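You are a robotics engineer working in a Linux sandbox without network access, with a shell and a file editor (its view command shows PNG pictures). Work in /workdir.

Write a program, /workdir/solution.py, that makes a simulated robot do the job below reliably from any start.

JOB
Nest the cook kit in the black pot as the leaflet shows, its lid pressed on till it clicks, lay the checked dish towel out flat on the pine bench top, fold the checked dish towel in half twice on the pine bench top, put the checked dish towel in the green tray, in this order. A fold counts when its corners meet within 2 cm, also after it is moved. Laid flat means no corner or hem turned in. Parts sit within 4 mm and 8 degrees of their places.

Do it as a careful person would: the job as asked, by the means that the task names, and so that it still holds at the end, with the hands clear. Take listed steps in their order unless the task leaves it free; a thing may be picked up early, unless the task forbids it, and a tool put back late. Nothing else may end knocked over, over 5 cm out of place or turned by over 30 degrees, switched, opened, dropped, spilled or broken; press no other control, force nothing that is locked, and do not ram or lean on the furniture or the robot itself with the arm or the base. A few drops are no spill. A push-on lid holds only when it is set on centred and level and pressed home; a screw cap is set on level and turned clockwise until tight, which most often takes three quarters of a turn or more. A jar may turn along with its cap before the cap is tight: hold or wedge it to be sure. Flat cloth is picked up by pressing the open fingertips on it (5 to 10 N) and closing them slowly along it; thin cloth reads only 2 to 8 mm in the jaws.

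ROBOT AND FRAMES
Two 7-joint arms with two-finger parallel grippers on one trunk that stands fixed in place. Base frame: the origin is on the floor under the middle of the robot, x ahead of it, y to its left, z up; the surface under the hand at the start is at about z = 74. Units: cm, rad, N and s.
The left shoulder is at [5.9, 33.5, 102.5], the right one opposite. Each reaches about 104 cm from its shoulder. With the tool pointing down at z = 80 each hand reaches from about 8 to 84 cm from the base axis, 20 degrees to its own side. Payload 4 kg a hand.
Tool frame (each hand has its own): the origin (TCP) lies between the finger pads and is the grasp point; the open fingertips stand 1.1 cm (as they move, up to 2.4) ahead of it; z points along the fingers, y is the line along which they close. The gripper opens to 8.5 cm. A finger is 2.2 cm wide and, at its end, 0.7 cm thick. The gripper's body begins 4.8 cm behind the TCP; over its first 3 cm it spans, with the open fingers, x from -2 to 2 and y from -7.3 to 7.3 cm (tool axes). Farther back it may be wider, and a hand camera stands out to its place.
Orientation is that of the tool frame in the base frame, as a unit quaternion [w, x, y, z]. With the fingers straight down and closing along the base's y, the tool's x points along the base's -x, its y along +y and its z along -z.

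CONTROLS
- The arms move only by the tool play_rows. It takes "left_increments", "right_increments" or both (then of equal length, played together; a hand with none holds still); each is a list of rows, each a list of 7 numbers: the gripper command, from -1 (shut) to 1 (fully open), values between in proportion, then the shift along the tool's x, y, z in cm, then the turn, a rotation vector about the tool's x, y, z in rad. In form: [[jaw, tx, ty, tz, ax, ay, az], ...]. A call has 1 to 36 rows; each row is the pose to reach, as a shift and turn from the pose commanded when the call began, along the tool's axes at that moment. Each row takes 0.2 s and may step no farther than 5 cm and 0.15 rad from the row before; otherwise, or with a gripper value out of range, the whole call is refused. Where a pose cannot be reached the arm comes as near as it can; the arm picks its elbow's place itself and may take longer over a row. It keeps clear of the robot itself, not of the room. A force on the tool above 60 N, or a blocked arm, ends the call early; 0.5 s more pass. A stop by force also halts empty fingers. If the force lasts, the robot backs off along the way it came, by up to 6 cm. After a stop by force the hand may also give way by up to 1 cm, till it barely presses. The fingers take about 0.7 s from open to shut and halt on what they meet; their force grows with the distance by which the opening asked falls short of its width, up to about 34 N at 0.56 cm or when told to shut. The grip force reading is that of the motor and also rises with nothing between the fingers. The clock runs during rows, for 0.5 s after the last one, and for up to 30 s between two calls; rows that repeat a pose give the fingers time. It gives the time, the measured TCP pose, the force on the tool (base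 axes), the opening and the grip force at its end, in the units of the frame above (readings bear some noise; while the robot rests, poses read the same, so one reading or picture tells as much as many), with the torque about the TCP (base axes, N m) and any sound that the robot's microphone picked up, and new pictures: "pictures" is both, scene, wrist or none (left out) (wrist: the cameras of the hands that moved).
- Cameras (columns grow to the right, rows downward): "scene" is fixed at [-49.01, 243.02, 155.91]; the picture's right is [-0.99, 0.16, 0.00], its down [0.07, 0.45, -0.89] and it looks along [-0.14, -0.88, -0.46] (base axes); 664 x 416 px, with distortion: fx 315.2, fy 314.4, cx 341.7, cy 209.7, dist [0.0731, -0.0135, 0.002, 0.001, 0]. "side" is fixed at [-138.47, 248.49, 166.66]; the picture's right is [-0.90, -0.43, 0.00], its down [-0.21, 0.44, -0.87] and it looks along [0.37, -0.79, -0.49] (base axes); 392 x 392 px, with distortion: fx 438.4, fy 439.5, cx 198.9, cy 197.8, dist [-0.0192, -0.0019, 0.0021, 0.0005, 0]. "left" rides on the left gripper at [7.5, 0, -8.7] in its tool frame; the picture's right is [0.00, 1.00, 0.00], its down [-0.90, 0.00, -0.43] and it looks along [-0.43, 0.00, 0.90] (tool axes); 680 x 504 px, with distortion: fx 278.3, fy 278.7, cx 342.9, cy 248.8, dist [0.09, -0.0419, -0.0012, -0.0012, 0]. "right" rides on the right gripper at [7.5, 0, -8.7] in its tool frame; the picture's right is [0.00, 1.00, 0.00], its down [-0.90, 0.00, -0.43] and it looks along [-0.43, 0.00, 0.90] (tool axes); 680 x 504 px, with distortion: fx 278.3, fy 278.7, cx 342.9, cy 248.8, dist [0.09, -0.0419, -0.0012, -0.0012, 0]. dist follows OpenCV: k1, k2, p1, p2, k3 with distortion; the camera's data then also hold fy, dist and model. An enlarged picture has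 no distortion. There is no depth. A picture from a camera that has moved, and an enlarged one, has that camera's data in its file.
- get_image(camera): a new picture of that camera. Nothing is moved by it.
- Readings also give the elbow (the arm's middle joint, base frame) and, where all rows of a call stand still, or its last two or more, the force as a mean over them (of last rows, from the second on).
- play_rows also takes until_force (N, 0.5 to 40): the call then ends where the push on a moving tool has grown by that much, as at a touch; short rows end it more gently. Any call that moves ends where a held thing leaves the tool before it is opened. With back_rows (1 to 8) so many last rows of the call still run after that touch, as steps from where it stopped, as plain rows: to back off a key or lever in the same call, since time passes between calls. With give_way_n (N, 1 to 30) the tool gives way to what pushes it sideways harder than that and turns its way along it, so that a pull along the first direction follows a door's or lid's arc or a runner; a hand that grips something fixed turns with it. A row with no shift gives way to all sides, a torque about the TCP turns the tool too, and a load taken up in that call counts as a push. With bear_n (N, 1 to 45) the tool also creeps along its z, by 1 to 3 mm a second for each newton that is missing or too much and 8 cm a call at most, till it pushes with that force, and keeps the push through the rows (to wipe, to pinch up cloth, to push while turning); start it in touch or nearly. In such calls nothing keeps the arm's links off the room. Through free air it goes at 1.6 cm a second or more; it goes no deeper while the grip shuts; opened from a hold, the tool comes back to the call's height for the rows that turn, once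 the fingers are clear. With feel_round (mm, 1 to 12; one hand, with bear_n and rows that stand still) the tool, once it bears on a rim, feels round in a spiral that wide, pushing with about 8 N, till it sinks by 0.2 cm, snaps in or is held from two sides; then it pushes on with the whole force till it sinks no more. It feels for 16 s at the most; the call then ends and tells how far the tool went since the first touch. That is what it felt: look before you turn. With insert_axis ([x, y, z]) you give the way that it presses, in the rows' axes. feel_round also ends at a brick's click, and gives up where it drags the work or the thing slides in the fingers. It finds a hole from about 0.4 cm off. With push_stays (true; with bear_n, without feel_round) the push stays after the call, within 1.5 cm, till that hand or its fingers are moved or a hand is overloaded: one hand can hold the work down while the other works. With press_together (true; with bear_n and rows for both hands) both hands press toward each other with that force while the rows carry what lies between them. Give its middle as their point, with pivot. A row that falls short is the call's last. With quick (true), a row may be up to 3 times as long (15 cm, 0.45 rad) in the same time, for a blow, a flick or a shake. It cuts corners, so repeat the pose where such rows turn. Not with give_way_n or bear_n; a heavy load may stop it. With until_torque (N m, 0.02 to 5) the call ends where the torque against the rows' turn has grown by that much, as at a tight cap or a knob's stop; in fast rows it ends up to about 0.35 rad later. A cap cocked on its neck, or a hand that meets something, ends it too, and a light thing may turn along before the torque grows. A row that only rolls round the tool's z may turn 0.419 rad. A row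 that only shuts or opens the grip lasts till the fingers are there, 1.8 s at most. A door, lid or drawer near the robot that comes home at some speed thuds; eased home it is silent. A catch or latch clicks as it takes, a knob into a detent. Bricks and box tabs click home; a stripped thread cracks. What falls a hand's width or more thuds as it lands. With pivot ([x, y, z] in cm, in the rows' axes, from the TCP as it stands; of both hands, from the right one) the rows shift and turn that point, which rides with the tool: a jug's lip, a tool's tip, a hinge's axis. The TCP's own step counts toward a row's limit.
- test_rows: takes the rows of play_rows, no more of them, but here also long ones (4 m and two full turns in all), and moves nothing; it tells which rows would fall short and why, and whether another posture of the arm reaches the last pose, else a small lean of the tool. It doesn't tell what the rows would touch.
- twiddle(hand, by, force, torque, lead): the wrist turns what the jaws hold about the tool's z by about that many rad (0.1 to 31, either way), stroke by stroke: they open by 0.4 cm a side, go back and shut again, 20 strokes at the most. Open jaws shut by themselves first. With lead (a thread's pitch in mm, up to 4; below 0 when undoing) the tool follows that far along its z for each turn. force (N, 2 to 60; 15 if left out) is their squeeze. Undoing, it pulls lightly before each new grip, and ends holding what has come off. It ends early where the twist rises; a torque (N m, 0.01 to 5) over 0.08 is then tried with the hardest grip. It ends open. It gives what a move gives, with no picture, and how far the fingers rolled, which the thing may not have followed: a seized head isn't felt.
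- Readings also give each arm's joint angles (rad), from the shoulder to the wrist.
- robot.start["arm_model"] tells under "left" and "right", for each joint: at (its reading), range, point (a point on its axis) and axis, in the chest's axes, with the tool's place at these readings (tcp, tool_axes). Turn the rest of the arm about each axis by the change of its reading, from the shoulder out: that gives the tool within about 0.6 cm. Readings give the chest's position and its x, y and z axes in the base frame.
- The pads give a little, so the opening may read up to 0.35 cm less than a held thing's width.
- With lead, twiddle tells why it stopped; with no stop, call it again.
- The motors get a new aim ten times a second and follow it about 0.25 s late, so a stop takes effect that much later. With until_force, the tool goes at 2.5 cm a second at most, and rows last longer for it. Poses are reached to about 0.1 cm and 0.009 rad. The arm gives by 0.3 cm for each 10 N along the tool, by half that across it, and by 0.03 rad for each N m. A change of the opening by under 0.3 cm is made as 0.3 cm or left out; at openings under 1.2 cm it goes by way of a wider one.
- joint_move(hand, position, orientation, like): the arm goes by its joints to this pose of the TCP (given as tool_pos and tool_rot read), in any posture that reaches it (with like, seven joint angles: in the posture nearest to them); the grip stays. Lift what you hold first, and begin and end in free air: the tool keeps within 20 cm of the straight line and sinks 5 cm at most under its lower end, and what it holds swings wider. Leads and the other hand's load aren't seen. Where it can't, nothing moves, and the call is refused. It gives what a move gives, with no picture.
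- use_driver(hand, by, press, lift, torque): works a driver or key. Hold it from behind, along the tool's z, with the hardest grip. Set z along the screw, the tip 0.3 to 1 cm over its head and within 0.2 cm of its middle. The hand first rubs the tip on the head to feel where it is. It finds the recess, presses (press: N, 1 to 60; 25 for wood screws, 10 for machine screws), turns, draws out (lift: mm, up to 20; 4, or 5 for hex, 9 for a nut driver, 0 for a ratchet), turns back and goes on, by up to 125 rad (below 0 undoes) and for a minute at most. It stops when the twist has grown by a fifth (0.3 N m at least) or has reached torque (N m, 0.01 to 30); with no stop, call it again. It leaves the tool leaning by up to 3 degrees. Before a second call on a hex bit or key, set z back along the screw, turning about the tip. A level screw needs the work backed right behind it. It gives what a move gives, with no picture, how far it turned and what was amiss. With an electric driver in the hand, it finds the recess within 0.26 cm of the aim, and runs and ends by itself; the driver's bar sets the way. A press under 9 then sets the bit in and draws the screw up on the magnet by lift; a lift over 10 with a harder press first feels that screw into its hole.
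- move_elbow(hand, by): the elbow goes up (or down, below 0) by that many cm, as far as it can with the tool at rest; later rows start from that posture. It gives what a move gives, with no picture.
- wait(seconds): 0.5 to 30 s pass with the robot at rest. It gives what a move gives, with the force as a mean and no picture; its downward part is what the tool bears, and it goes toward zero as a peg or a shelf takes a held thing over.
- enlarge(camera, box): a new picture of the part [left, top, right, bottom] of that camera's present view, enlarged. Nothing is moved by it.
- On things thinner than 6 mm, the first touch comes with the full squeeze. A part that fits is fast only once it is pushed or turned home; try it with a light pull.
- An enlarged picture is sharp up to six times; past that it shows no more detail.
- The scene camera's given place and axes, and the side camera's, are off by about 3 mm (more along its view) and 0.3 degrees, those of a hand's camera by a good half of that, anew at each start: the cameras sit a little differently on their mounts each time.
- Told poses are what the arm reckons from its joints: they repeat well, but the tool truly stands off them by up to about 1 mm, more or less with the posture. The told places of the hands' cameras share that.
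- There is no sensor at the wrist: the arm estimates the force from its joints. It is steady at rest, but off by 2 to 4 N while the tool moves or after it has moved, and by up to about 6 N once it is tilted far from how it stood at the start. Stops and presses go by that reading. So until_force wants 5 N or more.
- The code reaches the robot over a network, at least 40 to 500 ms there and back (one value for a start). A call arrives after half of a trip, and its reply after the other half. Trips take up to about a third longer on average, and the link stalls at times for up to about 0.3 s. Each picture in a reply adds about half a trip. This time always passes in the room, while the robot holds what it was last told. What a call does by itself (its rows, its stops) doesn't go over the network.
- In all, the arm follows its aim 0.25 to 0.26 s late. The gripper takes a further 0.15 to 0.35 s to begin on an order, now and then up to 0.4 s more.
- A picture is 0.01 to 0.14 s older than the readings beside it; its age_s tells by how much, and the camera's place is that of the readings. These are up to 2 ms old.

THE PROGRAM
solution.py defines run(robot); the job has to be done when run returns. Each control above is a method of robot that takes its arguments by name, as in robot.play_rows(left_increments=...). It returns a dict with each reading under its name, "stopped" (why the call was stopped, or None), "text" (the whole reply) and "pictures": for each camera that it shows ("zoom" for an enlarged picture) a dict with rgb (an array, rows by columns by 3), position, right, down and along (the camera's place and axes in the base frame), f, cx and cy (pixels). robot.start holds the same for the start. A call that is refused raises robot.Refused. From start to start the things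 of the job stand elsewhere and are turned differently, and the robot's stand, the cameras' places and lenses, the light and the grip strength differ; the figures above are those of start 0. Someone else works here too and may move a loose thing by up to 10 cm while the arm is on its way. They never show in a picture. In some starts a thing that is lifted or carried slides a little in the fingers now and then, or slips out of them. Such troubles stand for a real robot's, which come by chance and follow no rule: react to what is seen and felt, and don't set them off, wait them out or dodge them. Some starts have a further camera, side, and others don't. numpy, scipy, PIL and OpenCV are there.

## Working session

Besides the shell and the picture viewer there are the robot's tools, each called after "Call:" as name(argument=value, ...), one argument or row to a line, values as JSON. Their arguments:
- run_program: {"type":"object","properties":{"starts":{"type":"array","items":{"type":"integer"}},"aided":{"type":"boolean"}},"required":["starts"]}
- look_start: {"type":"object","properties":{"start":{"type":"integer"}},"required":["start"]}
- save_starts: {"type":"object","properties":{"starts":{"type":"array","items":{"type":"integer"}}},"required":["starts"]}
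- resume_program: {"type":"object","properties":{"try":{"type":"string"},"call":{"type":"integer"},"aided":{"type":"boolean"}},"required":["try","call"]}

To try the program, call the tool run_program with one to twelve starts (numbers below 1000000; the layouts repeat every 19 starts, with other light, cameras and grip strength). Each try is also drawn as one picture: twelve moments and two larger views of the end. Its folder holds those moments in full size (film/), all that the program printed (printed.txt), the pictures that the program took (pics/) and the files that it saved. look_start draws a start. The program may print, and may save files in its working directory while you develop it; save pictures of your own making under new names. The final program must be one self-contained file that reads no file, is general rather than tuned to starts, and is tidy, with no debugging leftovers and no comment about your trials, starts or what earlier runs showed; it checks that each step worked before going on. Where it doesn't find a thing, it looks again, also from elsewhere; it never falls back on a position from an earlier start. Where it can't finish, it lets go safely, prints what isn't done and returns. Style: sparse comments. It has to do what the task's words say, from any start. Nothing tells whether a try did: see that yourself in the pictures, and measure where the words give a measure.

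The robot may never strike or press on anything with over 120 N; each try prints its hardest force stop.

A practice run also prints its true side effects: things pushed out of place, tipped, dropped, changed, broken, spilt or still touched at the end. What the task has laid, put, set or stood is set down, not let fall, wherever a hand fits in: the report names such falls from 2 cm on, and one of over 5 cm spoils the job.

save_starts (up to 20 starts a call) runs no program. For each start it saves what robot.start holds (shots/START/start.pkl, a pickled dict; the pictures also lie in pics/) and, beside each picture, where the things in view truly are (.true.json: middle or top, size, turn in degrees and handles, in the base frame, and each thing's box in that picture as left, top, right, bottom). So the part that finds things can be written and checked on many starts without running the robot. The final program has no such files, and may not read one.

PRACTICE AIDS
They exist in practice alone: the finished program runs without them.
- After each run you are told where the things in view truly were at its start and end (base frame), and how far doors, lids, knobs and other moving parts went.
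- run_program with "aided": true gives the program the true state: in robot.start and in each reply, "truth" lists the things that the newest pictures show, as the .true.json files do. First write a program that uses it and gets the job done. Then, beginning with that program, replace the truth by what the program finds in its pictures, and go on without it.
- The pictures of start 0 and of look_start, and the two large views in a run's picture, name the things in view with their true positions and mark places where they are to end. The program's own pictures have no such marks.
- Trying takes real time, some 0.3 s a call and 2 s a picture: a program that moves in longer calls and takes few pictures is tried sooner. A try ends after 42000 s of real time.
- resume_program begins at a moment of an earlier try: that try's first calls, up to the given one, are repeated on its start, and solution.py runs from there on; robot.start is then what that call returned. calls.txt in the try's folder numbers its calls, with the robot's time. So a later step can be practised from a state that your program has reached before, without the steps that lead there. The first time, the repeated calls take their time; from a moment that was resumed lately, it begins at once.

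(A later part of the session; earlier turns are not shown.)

View /workdir/v/o.png

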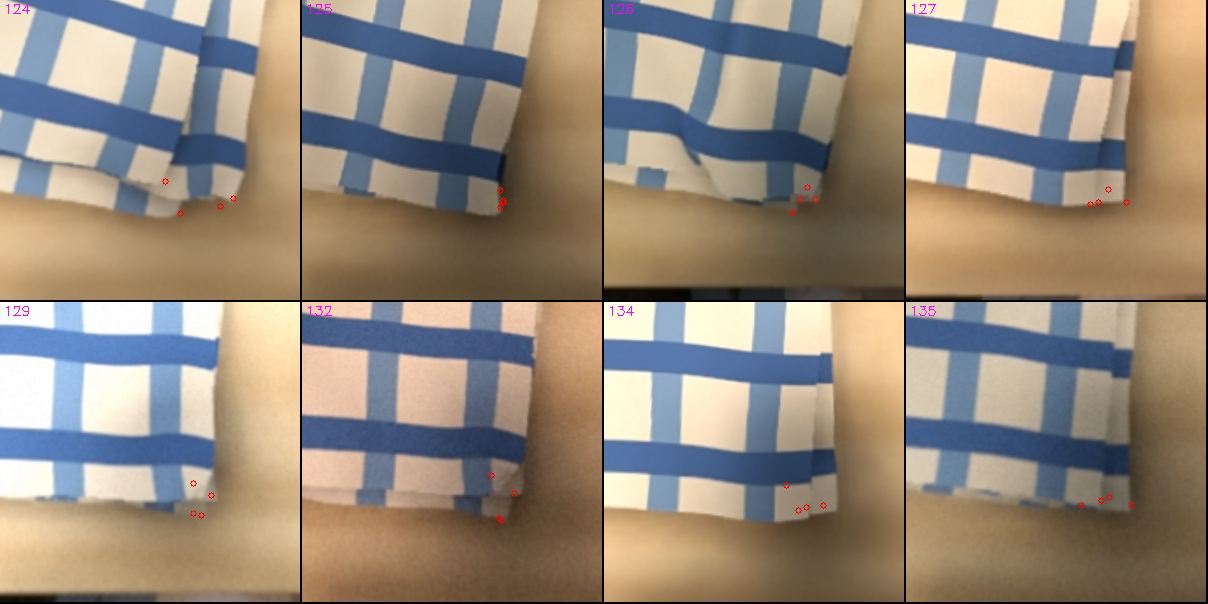

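```bash
cd /workdir; ls; wc -l src/*.py dev/dbg.py dev/t.py; cat mk.sh; cat src/a_core.py src/b_see.py
```

```text
all_truth.txt
dev
mk.sh
pics
runs
shots
solution.py
src
start0
v
  301 src/a_core.py
  125 src/b_see.py
  352 src/c_kit.py
  194 src/d_cloth.py
  146 src/e_hands.py
  114 src/f_bench.py
  535 src/g_towel.py
  133 dev/dbg.py
   14 dev/t.py
 1914 total
cd /workdir; cat src/*.py dev/dbg.py ${1:-dev/t.py} > solution.py; python3 -c "import ast;ast.parse(open('solution.py').read())"
"""Nest the cook kit, then flatten the dish towel, fold it twice and lay it in the tray."""
from collections import namedtuple
from functools import partial
from itertools import permutations

import cv2
import numpy as np
from scipy import ndimage, optimize
from scipy.spatial.transform import Rotation

BENCH = 74.0
HANDS = ('left', 'right')
SIDE = {'left': 1.0, 'right': -1.0}
SHOULDER = {hand: np.array([5.9, 33.5 * SIDE[hand], 102.5]) for hand in HANDS}
UPPER_ARM, FOREARM, WRIST_LENGTH = 42.1, 31.4, 31.0
WRIST_RANGE, WRIST_BEND = (25.4, 72.6), 1.92
CAMERA_OUT, CAMERA_BACK = 7.5, 8.7
OPEN = 8.5
DOWN = np.diag([-1.0, 1.0, -1.0])


class Failed(Exception):
    """A step cannot be finished."""


# ---------------------------------------------------------------- geometry

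def vec(*values):
    return np.array(values, float)


def at(xy, z):
    return vec(xy[0], xy[1], z)


def norm(v):
    return float(np.linalg.norm(v))


def unit(v):
    return np.asarray(v, float) / max(norm(v), 1e-9)


def heading(angle):
    return vec(np.cos(angle), np.sin(angle))


def angle_of(v):
    return float(np.arctan2(v[1], v[0]))


def across(v):
    return vec(-v[1], v[0])


def wrap(angle, near=0.0, period=2 * np.pi):
    return near + (angle - near + period / 2) % period - period / 2


def tip_ahead(gap):
    """How far the fingertips stand ahead of the TCP at this opening."""
    return np.sqrt(5.75 ** 2 - (gap / 2 - 0.57) ** 2) - 3.32


class Pose(namedtuple('Pose', 'p yaw gap lean', defaults=[(0.0, 0.0)])):
    """TCP place, turn about the vertical, opening, and the way the fingers lean (rad).

    At yaw 0 the fingers close along y and the camera stands out toward -x.
    """

    @property
    def matrix(self):
        tilt = Rotation.from_rotvec([self.lean[1], -self.lean[0], 0.0])
        return (tilt * Rotation.from_euler('z', self.yaw)).as_matrix() @ DOWN

    def but(self, **changes):
        return self._replace(**changes)

    def shifted(self, x=0.0, y=0.0, z=0.0):
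        return self.but(p=self.p + vec(x, y, z))

    def blend(self, other, t):
        return Pose(self.p + (other.p - self.p) * t, self.yaw + (other.yaw - self.yaw) * t, other.gap,
                    np.add(self.lean, np.subtract(other.lean, self.lean) * t))


def easy_yaw(hand, xy):
    """The yaw in the middle of the wrist's range: the camera points away from the shoulder."""
    return angle_of(np.subtract(xy[:2], SHOULDER[hand][:2])) + np.pi * SIDE[hand]


def unwound(hand, pose):
    return pose.but(yaw=wrap(pose.yaw, easy_yaw(hand, pose.p)))


def twist(hand, xy, yaw):
    return abs(wrap(yaw - easy_yaw(hand, xy)))


def wrist_offset(hand, pose):
    return pose.p - pose.matrix[:, 2] * WRIST_LENGTH - SHOULDER[hand]


def reachable(hand, pose):
    """Whether the wrist is in the arm's range, and not bent too far with the elbow up."""
    offset = wrist_offset(hand, pose)
    distance = norm(offset)
    if not WRIST_RANGE[0] <= distance <= WRIST_RANGE[1]:
        return False
    dip = np.arccos((distance ** 2 + FOREARM ** 2 - UPPER_ARM ** 2) / (2 * distance * FOREARM))
    slope = np.arcsin(offset[2] / distance) - dip
    return at(unit(offset[:2]) * np.cos(slope), np.sin(slope)) @ pose.matrix[:, 2] > np.cos(WRIST_BEND)


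def within_reach(hand, pose, limit=0.9):
    """The pose with the least further lean that the arm can reach."""
    outward = unit((pose.p - SHOULDER[hand])[:2])
    way = -outward if norm(wrist_offset(hand, pose)) < WRIST_RANGE[0] else outward
    for lean in np.arange(0.0, limit, 0.02):
        leaned = pose.but(lean=np.add(pose.lean, way * lean))
        if reachable(hand, leaned):
            break
    return leaned


def camera_pose(hand, xy, height, yaw, gap=OPEN):
    """The pose that puts the hand's camera at this place, looking down."""
    pose = Pose(at(xy, height), yaw, gap)
    for _ in range(3):
        pose = pose.but(p=at(xy, height) - pose.matrix @ vec(CAMERA_OUT, 0.0, -CAMERA_BACK))
        pose = within_reach(hand, pose.but(lean=(0.0, 0.0)))
    return pose


def aimed_pose(hand, target, height, yaw=np.pi):
    """The pose that has this place on the bench in the middle of the camera's free view."""
    xy = vec(*target[:2])
    for _ in range(8):
        pose = camera_pose(hand, xy, height, yaw)
        ray = pose.matrix @ vec(-0.155, 0.0, 1.0)
        xy += 0.5 * (target[:2] - xy - ray[:2] * (BENCH - height) / ray[2])
    return pose


# ---------------------------------------------------------------- pictures

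class View:
    """A picture with its camera."""

    def __init__(self, picture, correction=(0.0, 0.0, 0.0)):
        self.rgb = np.asarray(picture['rgb'], np.float32)
        self.origin = np.asarray(picture['position'], float) + correction
        self.axes = np.array([picture['right'], picture['down'], picture['along']], float)
        self.focal = vec(picture['f'], picture.get('fy', picture['f']))
        self.centre = vec(picture['cx'], picture['cy'])
        self.dist = np.asarray(picture.get('dist', np.zeros(5)), float)

    def project(self, points):
        local = (np.asarray(points, float) - self.origin) @ self.axes.T
        depth = np.maximum(local[..., 2], 1e-3)
        x, y = local[..., 0] / depth, local[..., 1] / depth
        r2 = x * x + y * y
        k1, k2, p1, p2, k3 = self.dist
        radial = 1 + r2 * (k1 + r2 * (k2 + r2 * k3))
        u = x * radial + 2 * p1 * x * y + p2 * (r2 + 2 * x * x)
        v = y * radial + p1 * (r2 + 2 * y * y) + 2 * p2 * x * y
        pixels = np.stack([u, v], -1) * self.focal + self.centre
        pixels[r2 > 2.2] = -1e4
        return pixels

    def sample(self, points):
        """Colours at a 2-D array of points, and which of them the picture holds."""
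        pixels = self.project(points).astype(np.float32)
        height, width = self.rgb.shape[:2]
        seen = (pixels >= 1).all(-1) & (pixels[..., 0] < width - 2) & (pixels[..., 1] < height - 2)
        colours = cv2.remap(self.rgb, pixels[..., 0], pixels[..., 1], cv2.INTER_LINEAR,
                            borderMode=cv2.BORDER_REPLICATE)
        return colours, seen

    def past_fingers(self, points, gap=0.0):
        """Which of the points lie in the part of the picture that the fingers leave free."""
        column, row = np.moveaxis((self.project(points) - self.centre) / self.focal, -1, 0)
        return (row < 0.13) | (row < 0.55) & (abs(column) < 0.04 * (gap - 0.8))


# ---------------------------------------------------------------- the arms

class Arms:
    def __init__(self, robot):
        self.robot = robot
        self.last = robot.start
        self.gap = {hand: OPEN for hand in HANDS}
        self.mount = {hand: np.zeros(3) for hand in HANDS}
        self.sounds = []

    def note(self, reply):
        self.last = reply
        self.sounds += [line for line in reply['text'].splitlines() if line.startswith('heard')]
        return reply['stopped']

    def matrix(self, hand):
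        w, x, y, z = self.last[hand + '_tool_rot']
        return Rotation.from_quat([x, y, z, w]).as_matrix()

    def pose(self, hand):
        matrix = self.matrix(hand)
        lean = unit(matrix[:2, 2]) * np.arccos(np.clip(-matrix[2, 2], -1, 1))
        upright = Rotation.from_rotvec([-lean[1], lean[0], 0.0]).as_matrix() @ matrix
        yaw = np.arctan2(-upright[0, 1], upright[1, 1])
        return unwound(hand, Pose(vec(*self.last[hand + '_tool_pos']), yaw, self.gap[hand], lean))

    def width(self, hand):
        return self.last[hand + '_finger_gap']

    def squeeze(self, hand):
        return self.last[hand + '_grip_force']

    def force(self, hand):
        return vec(*self.last[hand + '_force'])

    def rows(self, hand, poses):
        p, matrix = self.pose(hand).p, self.matrix(hand)
        return [[float(np.clip(2 * pose.gap / OPEN - 1, -1, 1)), *map(float, matrix.T @ (pose.p - p)),
                 *map(float, Rotation.from_matrix(matrix.T @ pose.matrix).as_rotvec())] for pose in poses]

    def paths(self, legs, step, turn_step=0.13):
        """Rows along straight legs, each a {hand: pose}."""
        here = {hand: self.pose(hand) for hand in legs[0]}
        paths = {hand: [] for hand in here}
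        for leg in legs:
            leg = {hand: unwound(hand, goal) for hand, goal in leg.items()}
            count = 1
            for hand, goal in leg.items():
                turn = abs(goal.yaw - here[hand].yaw) + norm(np.subtract(goal.lean, here[hand].lean))
                count = max(count, int(np.ceil(max(norm(goal.p - here[hand].p) / step, turn / turn_step))))
            for hand, goal in leg.items():
                paths[hand] += [here[hand].blend(goal, (i + 1) / count) for i in range(count)]
                here[hand] = goal
        return paths

    def play(self, paths, **options):
        """Run equally long lists of poses; returns why they were stopped, or None."""
        while any(paths.values()):
            paths = self.paths([{hand: path[i] for hand, path in paths.items()}
                                for i in range(len(next(iter(paths.values()))))], 4.9, 0.148)
            part = {hand: path[:21] for hand, path in paths.items()}
            paths = {hand: path[21:] for hand, path in paths.items()}
            stopped = self.note(self.robot.play_rows(
                **{hand + '_increments': self.rows(hand, path) for hand, path in part.items()}, **options))
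            self.gap.update({hand: path[-1].gap for hand, path in part.items()})
            if stopped:
                return stopped
            if 'out of reach' in self.last['text'] and any(
                    norm(self.pose(hand).p - path[-1].p) > 1.5 for hand, path in part.items()):
                return 'out of reach'
        return None

    def both(self, *legs, step=4.0, **options):
        return self.play(self.paths(legs, step), **options)

    def move(self, hand, *poses, step=4.0, **options):
        return self.both(*[{hand: pose} for pose in poses], step=step, **options)

    def jaws(self, hands, gaps, **options):
        rows = [[float(np.clip(2 * gap / OPEN - 1, -1, 1))] + [0.0] * 6 for gap in gaps]
        self.gap.update({hand: gaps[-1] for hand in hands})
        return self.note(self.robot.play_rows(**{hand + '_increments': rows for hand in hands}, **options))

    def travel(self, hand, goal, height, **options):
        """Up to the height, across, and down to the goal."""
        here = self.pose(hand)
        poses = [within_reach(hand, goal.but(p=at(goal.p, max(height, goal.p[2]))))]
        if here.p[2] < height - 0.5:
            poses.insert(0, within_reach(hand, here.but(p=at(here.p, height))))
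        if goal.p[2] < height - 0.01:
            poses.append(within_reach(hand, goal))
        return self.move(hand, *poses, **options)

    def settle(self, hand, goal):
        """Take out what a move left over."""
        if norm(goal.p - self.pose(hand).p) > 0.07:
            self.move(hand, goal)

    def pause(self, seconds):
        self.note(self.robot.wait(seconds=seconds))

    def square_up(self, hand, pose):
        """Go to a pose in free air by the joints, with the elbow up and the wrist unwound."""
        pose = unwound(hand, pose)
        easy = easy_yaw(hand, pose.p)
        like = [-SIDE[hand] * wrap(easy - np.pi), 0.4, 0.0, 1.5, 0.0, 1.3, SIDE[hand] * (easy - pose.yaw)]
        x, y, z, w = map(float, Rotation.from_matrix(pose.matrix).as_quat())
        self.note(self.robot.joint_move(hand=hand, position=pose.p.tolist(), orientation=[w, x, y, z],
                                        like=[float(angle) for angle in like]))

    def look(self, hand, box=None):
        if box is None:
            picture = self.robot.get_image(camera=hand)['pictures'][hand]
        else:
            picture = self.robot.enlarge(camera=hand, box=[int(v) for v in box])['pictures']['zoom']
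        return View(picture, self.matrix(hand) @ self.mount[hand])


class Grid:
    """A square-celled map of a level patch; rows run along x, columns along y."""

    def __init__(self, low, high, cell):
        self.low, self.cell = np.asarray(low, float), cell
        self.shape = tuple(np.ceil((np.asarray(high) - self.low) / cell).astype(int))
        self.xy = self.place(np.moveaxis(np.indices(self.shape), 0, -1))

    def place(self, index):
        return self.low + np.asarray(index) * self.cell

    def index(self, xy):
        return (np.asarray(xy)[..., :2] - self.low) / self.cell

    def points(self, z):
        return np.dstack([self.xy, np.full(self.shape, z)])

    def read(self, layer, xy):
        index = np.moveaxis(self.index(xy), -1, 0)
        flat = ndimage.map_coordinates(layer.astype(np.float32), index.reshape(2, -1), order=1)
        return flat.reshape(index.shape[1:])

    def peak(self, layer):
        return self.place(np.unravel_index(layer.argmax(), self.shape)), float(layer.max())

    def distance(self, xy):
        return np.linalg.norm(self.xy - xy, axis=-1)

    def disc(self, outer, inner=-1.0):
        """Offsets of a kernel's cells, and weights that average over a ring."""
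        reach = int(np.ceil(outer / self.cell)) + 1
        offsets = np.moveaxis(np.mgrid[-reach:reach + 1, -reach:reach + 1], 0, -1) * self.cell
        radius = np.linalg.norm(offsets, axis=-1)
        weight = np.clip(np.minimum(outer - radius, radius - inner) / self.cell + 0.5, 0, 1)
        return offsets, (weight / weight.sum()).astype(np.float32)

    def ring_mean(self, layer, outer, inner=-1.0):
        return correlate(layer, self.disc(outer, inner)[1])


def correlate(layer, kernel):
    return cv2.filter2D(layer.astype(np.float32), -1, kernel.astype(np.float32), borderType=cv2.BORDER_CONSTANT)


def blur(layer, sigma):
    return cv2.GaussianBlur(layer.astype(np.float32), (0, 0), sigma)


def ramp(value, low, high):
    return np.clip((value - low) / (high - low), 0, 1)


def log_colour(colours):
    return np.log(colours + 14.0)


LIGHT, RED, BLUE = range(3)


def tints(colours, reference):
    """Lightness, redness and blueness against a reference colour."""
    change = log_colour(colours) - reference
    return np.stack([change.mean(-1), change[..., 0] - change[..., 1], change[..., 2] - change[..., 1]], -1)


def pine_colour(view):
    """The colour of the bench top in this picture: the brighter, warmer part of what lies level with it."""
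    points = Grid((25, -80), (80, 55), 1.0).points(BENCH)
    colours, seen = view.sample(points)
    colours = log_colour(colours[seen & view.past_fingers(points)])
    warmth = colours[:, 0] - colours[:, 2]
    colours = colours[warmth >= np.percentile(warmth, 30)]
    lightness = colours.mean(1)
    return np.median(colours[lightness >= np.median(lightness)], axis=0)


def edge_field(colours, seen, soft=0.035):
    """Edge direction as a doubled angle, of length near 1 on a clear edge."""
    smooth = blur(log_colour(colours), 0.8)
    dx, dy = np.gradient(smooth, axis=(0, 1))
    xx, yy, xy = (blur((a * b).mean(-1), 0.8) for a, b in ((dx, dx), (dy, dy), (dx, dy)))
    scale = seen / (xx + yy + soft ** 2)
    return (xx - yy) * scale, 2 * xy * scale


def circle_evidence(grid, colours, seen, radius):
    """For each cell, how much of a circle round it lies on edges that run along it."""
    cosine, sine = edge_field(colours, seen)
    offsets, weight = grid.disc(radius + 0.1, radius - 0.1)
    angle = 2 * np.arctan2(offsets[..., 1], offsets[..., 0])
    return correlate(cosine, weight * np.cos(angle)) + correlate(sine, weight * np.sin(angle))


Circle = namedtuple('Circle', 'centre radius support')


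def fit_circle(view, centre, z, radius, reach=0.5, spread=0.0, bright=False):
    """The level circle that best fits the edges (or bright lines) near a guess; support is 0 to 1."""
    spokes = heading(np.linspace(0, 2 * np.pi, 120, endpoint=False)).T
    cell = 0.02
    for span in (reach, 0.12):
        margin = 1.5 * span + spread + 0.4
        radii = np.arange(radius - margin, radius + margin, cell)
        ring = centre + spokes[:, None] * radii[None, :, None]
        colours, seen = view.sample(np.dstack([ring, np.full(ring.shape[:2], z)]))
        smooth = ndimage.gaussian_filter(log_colour(colours), (0.7, 0.05 / cell, 0), mode=('wrap', 'nearest', 'nearest'))
        if bright:
            light = smooth.mean(-1)
            strength = np.maximum(light - ndimage.grey_opening(light, (1, int(0.4 / cell))), 0) * 6 * seen
        else:
            strength = np.sqrt((np.gradient(smooth, cell, axis=1) ** 2).mean(-1)) * seen
        strength /= strength + 1.2
        steps = np.linspace(-span, span, 25)
        shifts = np.stack(np.meshgrid(steps, steps), -1).reshape(-1, 2)
        best = Circle(centre, radius, -1.0)
        for size in radius + np.arange(-spread, spread + 1e-6, 0.01):
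            where = (size + shifts @ spokes.T - radii[0]) / cell
            rays = np.broadcast_to(np.arange(len(spokes)), where.shape)
            scores = ndimage.map_coordinates(strength, [rays, where], order=1).mean(1)
            if scores.max() > best.support:
                best = Circle(centre + shifts[scores.argmax()], size, float(scores.max()))
        centre = best.centre
    return best
```

```bash
cd /workdir; cat src/c_kit.py
```

```text
# ---------------------------------------------------------------- the cook kit

BOARD = BENCH + 0.9

# A mark is a ring (height, outer and inner radius) whose tint must pass from `low` to `high`.
Mark = namedtuple('Mark', 'z outer inner tint low high')
# A grip: depth of the fingertips under the top, then the openings to enter, to hold and as held.
Grip = namedtuple('Grip', 'depth entry hold width')
Part = namedtuple('Part', 'name height radius rim_z rim_radius bright seat grip marks')

POT = Part('pot', 7.8, 5.0, 7.8, 5.0, False, 0.0, None,
           [Mark(7.8, 4.9, 4.2, LIGHT, -0.6, -1.0), Mark(7.8, 4.9, 4.2, BLUE, -0.02, 0.08)])
RING = Part('windscreen ring', 5.6, 4.65, 5.6, 4.57, True, 0.3, Grip(1.65, 5.4, 6.9, 6.4),
            [Mark(5.6, 4.7, 4.45, LIGHT, -1.15, -0.8), Mark(5.6, 3.8, -1, BLUE, 0.16, 0.08),
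             Mark(5.6, 3.8, -1, BLUE, -0.25, -0.12), Mark(5.6, 3.8, -1, RED, 0.2, 0.1)])
DISH = Part('brass dish', 2.0, 3.85, 2.0, 3.8, False, 0.3, Grip(0.45, 4.6, 6.1, 5.7),
            [Mark(2.0, 3.3, -1, BLUE, 0.02, -0.15), Mark(2.0, 3.3, -1, RED, 0.3, 0.2)])
STOVE = Part('can stove', 4.5, 2.9, 4.5, 2.35, False, 0.5, Grip(0.55, 5.8, 4.4, 4.75),
             [Mark(4.5, 2.0, -1, RED, 0.1, 0.0), Mark(4.5, 2.0, -1, BLUE, 0.0, 0.08),
              Mark(3.9, 2.85, 2.55, LIGHT, -0.35, -0.6), Mark(3.9, 2.85, 2.55, BLUE, 0.06, 0.16),
              Mark(3.9, 2.85, 2.55, RED, -0.12, -0.03)])
COVER = Part('flame cover', 3.6, 3.25, 2.0, 3.2, False, 3.0, Grip(1.3, 3.0, 0.0, 1.37),
             [Mark(2.0, 2.9, 1.5, RED, 0.1, 0.2), Mark(2.0, 2.9, 1.5, BLUE, 0.15, 0.05)])
MEASURE = Part('fuel measure', 1.6, 1.4, 1.6, 1.4, False, 5.2, Grip(1.0, 4.2, 2.4, 2.77),
               [Mark(1.6, 1.1, -1, LIGHT, -0.5, -0.1), Mark(1.6, 1.1, -1, RED, 0.12, 0.02),
                Mark(1.6, 1.1, -1, BLUE, -0.02, 0.08), Mark(1.6, 2.6, 2.0, BLUE, 0.2, 0.1)])
LID = Part('lid', 2.8, 5.2, 0.9, 5.2, False, 7.1, Grip(1.5, 4.0, 0.0, 2.15),
           [Mark(2.8, 0.8, -1, RED, 0.3, 0.55), Mark(0.9, 4.6, 2.5, BLUE, 0.0, 0.1)])
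NESTING = (RING, DISH, STOVE, COVER, MEASURE, LID)


def likeness(view, pine, grid, part, foot):
    """For each cell, how well the picture shows this part standing there at height `foot`."""
    points = grid.points(foot + part.rim_z)
    colours, seen = view.sample(points)
    score = np.maximum(circle_evidence(grid, colours, seen, part.rim_radius), 0)
    for mark in part.marks:
        layer = tints(view.sample(grid.points(foot + mark.z))[0], pine)[..., mark.tint]
        score *= ramp(grid.ring_mean(layer, mark.outer, mark.inner), mark.low, mark.high)
    return score


def shows(view, part, place, foot):
    """The best place for the part within 2 cm of this one, and its likeness there."""
    grid = Grid(place - 9, place + 9, 0.1)
    return grid.peak(likeness(view, pine_colour(view), grid, part, foot) * (grid.distance(place) < 2))


def find_parts(view, parts, known=()):
    """Where the picture shows these parts, by name; `known` holds (place, radius) of other things."""
    grid = Grid((20, -14), (82, 58), 0.14)
    pine = pine_colour(view)
    scores = {part.name: likeness(view, pine, grid, part, BOARD) for part in parts}
    taken, found, left = list(known), {}, list(parts)
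    while left:
        for part in left:
            for place, radius in taken:
                scores[part.name][grid.distance(place) < radius + part.radius - 1.0] = 0
        part = max(left, key=lambda p: scores[p.name].max())
        place, score = grid.peak(scores[part.name])
        if score < 0.3:
            break
        found[part.name] = place
        taken = [(place, part.radius)]
        left.remove(part)
    return found


def hand_outline(gap):
    """Points on the outside of the fingers, body and camera, in the tool's axes."""
    tip = tip_ahead(gap)
    rings = [(1.1, gap / 2 + 0.7, tip), (1.1, gap / 2 + 1.4, tip - 1.2), (1.5, gap / 2 + 3.1, tip - 4.2), (2.0, 7.3, -4.8)]
    fingers = [(x * i, y * j, z) for x, y, z in rings for i in (-1, 1) for j in (-1, -0.7, 0.7, 1)]
    camera = [(x, y, -6.0) for x in (4.0, 7.0, 10.0) for y in (-2.5, 0.0, 2.5)]
    return np.array(fingers + camera)


def clearance(pose, obstacles):
    """Least distance from the hand to upright cylinders given as (place, radius, top)."""
    points = pose.p + hand_outline(pose.gap) @ pose.matrix.T
    room = 9.0
    for place, radius, top in obstacles:
        beside = np.linalg.norm(points[:, :2] - place, axis=1) - radius
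        room = min(room, np.maximum(beside, points[:, 2] - top).min())
    return room


def swung(pose, yaw):
    """The pose turned about the vertical, lean and all."""
    turn = yaw - pose.yaw
    return pose.but(yaw=yaw, lean=np.cos(turn) * np.asarray(pose.lean) + np.sin(turn) * across(pose.lean))


class Kit:
    """Nests the cook kit with the left hand."""

    hand = 'left'
    CLEAR = 91.0
    CARRY = BOARD + POT.height + 1.3
    VIEW = 20.0
    LOOKOUTS = [((56, 24), 126, 0.0), ((52, 12), 120, -0.4), ((64, 34), 122, 0.3), ((44, 18), 120, 1.2),
                ((50, 36), 120, -1.4), ((60, 4), 124, 0.0)]

    def __init__(self, arms):
        self.arms = arms
        self.places = {}
        self.dish_offset = np.zeros(2)

    @property
    def pot(self):
        return self.places[POT.name]

    def survey(self, wanted, loose):
        """Look over the bench from one place after another until the wanted part is found."""
        for xy, height, turn in self.LOOKOUTS:
            self.arms.travel(self.hand, camera_pose(self.hand, xy, height, np.pi + turn), self.CLEAR + 5)
            found = find_parts(self.arms.look(self.hand), [POT, *loose])
            self.places.update(found)
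            if wanted.name in found:
                return True
        return False

    def view_from_above(self, part, place, foot, yaw, gap=OPEN):
        camera = place - heading(yaw) * 0.3 * part.radius
        self.arms.travel(self.hand, camera_pose(self.hand, camera, foot + part.rim_z + self.VIEW, yaw, gap), self.CLEAR)
        return self.arms.look(self.hand)

    @staticmethod
    def rim(view, part, place, foot, reach=0.5, spread=0.0):
        z = foot + part.rim_z
        return fit_circle(view, place, z, part.rim_radius, reach, spread, part.bright and view.origin[2] > z + 16)

    def calibrate(self):
        """Find the camera's mounting error from two opposite views of the pot."""
        for _ in range(4):
            fits = []
            for turn in (-np.pi / 2, np.pi / 2):
                view = self.view_from_above(POT, self.pot, BOARD, easy_yaw(self.hand, self.pot) + turn)
                fits.append(self.rim(view, POT, self.pot, BOARD, 0.9, 0.16))
            if min(fit.support for fit in fits) > 0.5 and norm(fits[0].centre - fits[1].centre) < 1.6:
                middle = (fits[0].centre + fits[1].centre) / 2
                rise = self.VIEW * (POT.radius / np.mean([fit.radius for fit in fits]) - 1)
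                self.arms.mount[self.hand] += self.arms.matrix(self.hand).T @ at(middle - fits[1].centre, rise)
                self.places[POT.name] = middle
                return
            self.survey(POT, NESTING)
        raise Failed('the pot is not found')

    def grip_pose(self, part, place, foot, loose):
        """The grip that keeps farthest from the other parts and leaves the camera a free view."""
        obstacles = [(self.places[other.name], other.radius, BOARD + other.height) for other in (POT, *loose)
                     if other is not part and other.name in self.places and norm(self.places[other.name] - place) > 1]
        z = foot + part.height - part.grip.depth + tip_ahead(part.grip.width)

        def merit(pose):
            sight = [place - heading(pose.yaw) * step for step in (3, 5, 7)]
            hidden = any(norm(point - spot) < radius + 1 and top > foot + part.rim_z + 2
                         for point in sight for spot, radius, top in obstacles)
            strain = max(twist(self.hand, xy, pose.yaw) for xy in (place, self.pot))
            crosswise = abs(np.dot(pose.lean, across(heading(pose.yaw))))
            return min(clearance(pose, obstacles), 1.5) - 0.5 * hidden - 0.1 * strain - 9 * (strain > 2.3) - 30 * crosswise

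        yaws = easy_yaw(self.hand, place) + np.arange(-22, 23) * 0.1
        return max((within_reach(self.hand, Pose(at(place, z), yaw, part.grip.entry)) for yaw in yaws), key=merit)

    def locate(self, part, loose):
        """Place and foot height of a loose part, measured from straight above."""
        for _ in range(4):
            if part.name in self.places:
                place = self.places[part.name]
                yaw = self.grip_pose(part, place, BOARD, loose).yaw
                view = self.view_from_above(part, place, BOARD, yaw, part.grip.entry)
                place, score = shows(view, part, place, BOARD)
                fit, foot = max(((self.rim(view, part, place, foot), foot) for foot in (BOARD, BENCH)),
                                key=lambda pair: pair[0].support + 0.1 * (pair[1] == BOARD))
                log('locate', part.name, fit.centre - T(part), fit.support, foot, score)
                if fit.support > 0.42 and score > 0.1:
                    self.places[part.name] = fit.centre
                    return fit.centre, foot
            self.places.pop(part.name, None)
            if not self.survey(part, loose):
                break
        return None

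    def holds(self, part, drop):
        """Whether the part sits in the fingers as gripped, its foot `drop` under the TCP."""
        if part.grip.hold < part.grip.entry:
            log('  width', self.arms.width(self.hand), self.arms.squeeze(self.hand))
            return abs(self.arms.width(self.hand) - part.grip.width) < 0.3
        tcp = self.arms.pose(self.hand).p
        fit = self.rim(self.arms.look(self.hand), part, tcp[:2], tcp[2] - drop, 0.7)
        log('  holds', fit.centre - tcp[:2], fit.support, 'true', T(part) - tcp[:2], TZ(part) - tcp[2] + drop)
        return fit.support > 0.35 and norm(fit.centre - tcp[:2]) < 0.7

    def let_go(self, part):
        inside = part.grip.hold > part.grip.entry
        self.arms.jaws([self.hand], [self.arms.width(self.hand) + (-1.0 if inside else 0.7)] * 2)
        here = self.arms.pose(self.hand)
        self.arms.move(self.hand, here.shifted(z=2), here.but(p=at(here.p, self.CLEAR)), step=2.5)

    def lower(self, pose, reserve=0.6):
        """Go down until something is touched; returns how far above the pose the hand stands."""
        self.arms.move(self.hand, pose.shifted(z=-reserve), step=0.5, until_force=5)
        return self.arms.pose(self.hand).p[2] - pose.p[2]

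    def take(self, part, place, foot, loose):
        """Grip the part and lift it; returns the grip's pose, or None."""
        arms, hand = self.arms, self.hand
        grip = self.grip_pose(part, place, foot, loose)
        hover = grip.shifted(z=part.grip.depth + 1.2)
        arms.travel(hand, grip.but(p=at(place, max(hover.p[2], 87.5))), self.CLEAR)
        arms.move(hand, hover, step=1.0, until_force=8)
        fit = self.rim(arms.look(hand), part, place, foot, 0.7)
        log('  hover', fit.centre - place, fit.support, 'true', T(part) - place, 'yaw', grip.yaw, grip.lean)
        if fit.support < 0.35 or norm(fit.centre - place) > 0.7 or self.lower(grip, 0.0) > 0.3:
            arms.move(hand, grip.but(p=at(place, self.CLEAR)))
            return None
        arms.jaws([hand], [part.grip.hold] * 2)
        grip = grip.but(gap=part.grip.hold)
        arms.move(hand, grip.shifted(z=1.0), step=0.5)
        arms.move(hand, grip.shifted(z=self.CARRY - foot), step=2.5)
        return grip

    def set_back(self, part, grip):
        """Return a badly held part to where it was taken, and let go."""
        self.arms.travel(self.hand, grip.shifted(z=4.0), self.arms.pose(self.hand).p[2], step=2.5)
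        self.lower(grip)
        self.let_go(part)

    def tilt_in(self, over, drop):
        """Dip one side of the ring into the pot first, so that the pot's rim guides it."""
        way = -heading(over.yaw)

        def dipped(shift, height, tilt):
            foot = at(self.pot + way * shift, BOARD + POT.height + height)
            return over.but(p=foot + drop * at(-way * np.sin(tilt), np.cos(tilt)), lean=np.add(over.lean, way * tilt))

        self.arms.move(self.hand, dipped(0.35, 1.3, 0.16))
        return self.arms.move(self.hand, dipped(0.35, 0.15, 0.16), dipped(-0.2, 0.15, 0.16), dipped(-0.15, -0.1, 0.08),
                              dipped(-0.1, -0.7, 0.0), dipped(0.0, -1.5, 0.0), step=0.3, until_force=7)

    def centre_dish(self, seated):
        """Push the dish to the middle with the stove that hangs in it."""
        way = -unit(self.dish_offset)
        yaw = wrap(angle_of(way), easy_yaw(self.hand, self.pot), np.pi)
        low = swung(seated, yaw).shifted(z=0.7)
        self.arms.move(self.hand, low.shifted(z=self.CARRY - BOARD - 1.2))
        self.lower(low, 0.0)
        self.arms.move(self.hand, low.shifted(*way * 0.8), low, step=0.2)
        return swung(seated, yaw)

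    def press_lid(self, seated):
        """Press the lid home, trying a little to each side if it will not click."""
        for shift in [(0, 0), *(0.17 * heading(angle) for angle in np.arange(6) * np.pi / 3)]:
            aim = seated.shifted(*shift)
            self.arms.move(self.hand, aim.shifted(z=1.3), step=1.0)
            self.arms.sounds.clear()
            high = self.lower(aim)
            log('  lid', high, T(LID) - T(POT), TZ(LID))
            for force in (22, 34, 45) if high < 0.45 else ():
                self.arms.jaws([self.hand], [seated.gap] * 10, bear_n=force)
                if any('snap' in sound or 'click' in sound for sound in self.arms.sounds):
                    return True
            self.arms.move(self.hand, self.arms.pose(self.hand).shifted(z=1.5), step=0.5)
        return False

    def put_in(self, part, grip, drop):
        """Carry the held part to the pot and seat it; False if it has to be taken anew."""
        arms, hand = self.arms, self.hand
        over = grip.but(p=at(self.pot, self.CARRY + drop))
        if not self.holds(part, drop) or arms.move(hand, over.shifted(*4.5 * heading(over.yaw)), step=2.5):
            return False
        fit = self.rim(arms.look(hand), POT, self.pot, BOARD, 0.7)
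        log('  pot', fit.centre - self.pot, fit.support, 'true', T(POT) - self.pot)
        if fit.support < 0.33:
            self.places.pop(POT.name)
            return False
        if arms.move(hand, over, step=1.5) or not self.holds(part, drop):
            return False
        arms.settle(hand, over)
        seated = over.shifted(z=BOARD + part.seat - self.CARRY)
        if part is LID:
            return self.press_lid(seated)
        if part is RING and self.tilt_in(over, drop):
            arms.move(hand, over)
            return False
        if part is STOVE and norm(self.dish_offset) > 0.2:
            seated = self.centre_dish(seated)
        high = self.lower(seated)
        log('  lowered', high)
        if part is DISH:
            arms.move(hand, arms.pose(hand).shifted(z=0.25))
        elif high > 0.7:
            arms.move(hand, over)
            return False
        return True

    def offset_in_pot(self, view, part):
        foot = BOARD + part.seat
        if part is LID or part in (COVER, MEASURE) and shows(view, part, self.pot, foot)[1] < 0.3:
            return None
        fit = self.rim(view, part, self.pot, foot, min(4.9 - part.radius, 1.6))
        if part in (DISH, STOVE):
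            dish = fit_circle(view, self.pot, BOARD + 1.3, 3.7, 0.8, 0.3)
            self.dish_offset = (dish.centre - self.pot) * (dish.support > 0.55)
            fit = dish if part is DISH else fit
        log('  inspect', 'pot', self.pot - T(POT), 'part', fit.centre - self.pot, fit.support, 'true', T(part) - T(POT), TZ(part) - foot, 'dish', self.dish_offset, T(DISH) - T(POT))
        return fit.centre - self.pot if fit.support > (0.55 if part is DISH else 0.45) else None

    def inspect(self, part, loose):
        """Measure the pot from above; returns the part's offset in it, or None if it is not seen there."""
        for _ in range(3):
            if POT.name in self.places:
                view = self.view_from_above(POT, self.pot, BOARD, easy_yaw(self.hand, self.pot))
                if part is LID and shows(view, LID, self.pot, BOARD + LID.seat)[1] > 0.3:
                    return np.zeros(2)
                pot = self.rim(view, POT, self.pot, BOARD, 0.8)
                if pot.support > 0.45:
                    self.places[POT.name] = pot.centre
                    return self.offset_in_pot(view, part)
            self.survey(POT, loose)
        raise Failed('the pot is not found')

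    def nest(self, part, loose):
        source = self.locate(part, loose)
        for _ in range(7):
            if source is None:
                break
            TAG[0] = part.name
            grip = self.take(part, *source, loose)
            placed = grip is not None and self.put_in(part, grip, grip.p[2] - source[1])
            if placed:
                self.let_go(part)
            elif grip is not None:
                self.set_back(part, grip)
            offset = self.inspect(part, loose) if grip is not None else None
            if offset is None or part is LID and not placed:
                source = self.locate(part, loose)
            elif part is DISH or norm(offset) < 0.27 and (part is not STOVE or norm(self.dish_offset) < 0.27):
                return
            else:
                source = self.pot + offset, BOARD + part.seat
        raise Failed(f'the {part.name} is not nested')

    def run(self):
        if not self.survey(POT, NESTING):
            raise Failed('the pot is not found')
        self.calibrate()
        for index, part in enumerate(NESTING):
            self.nest(part, NESTING[index:])
```

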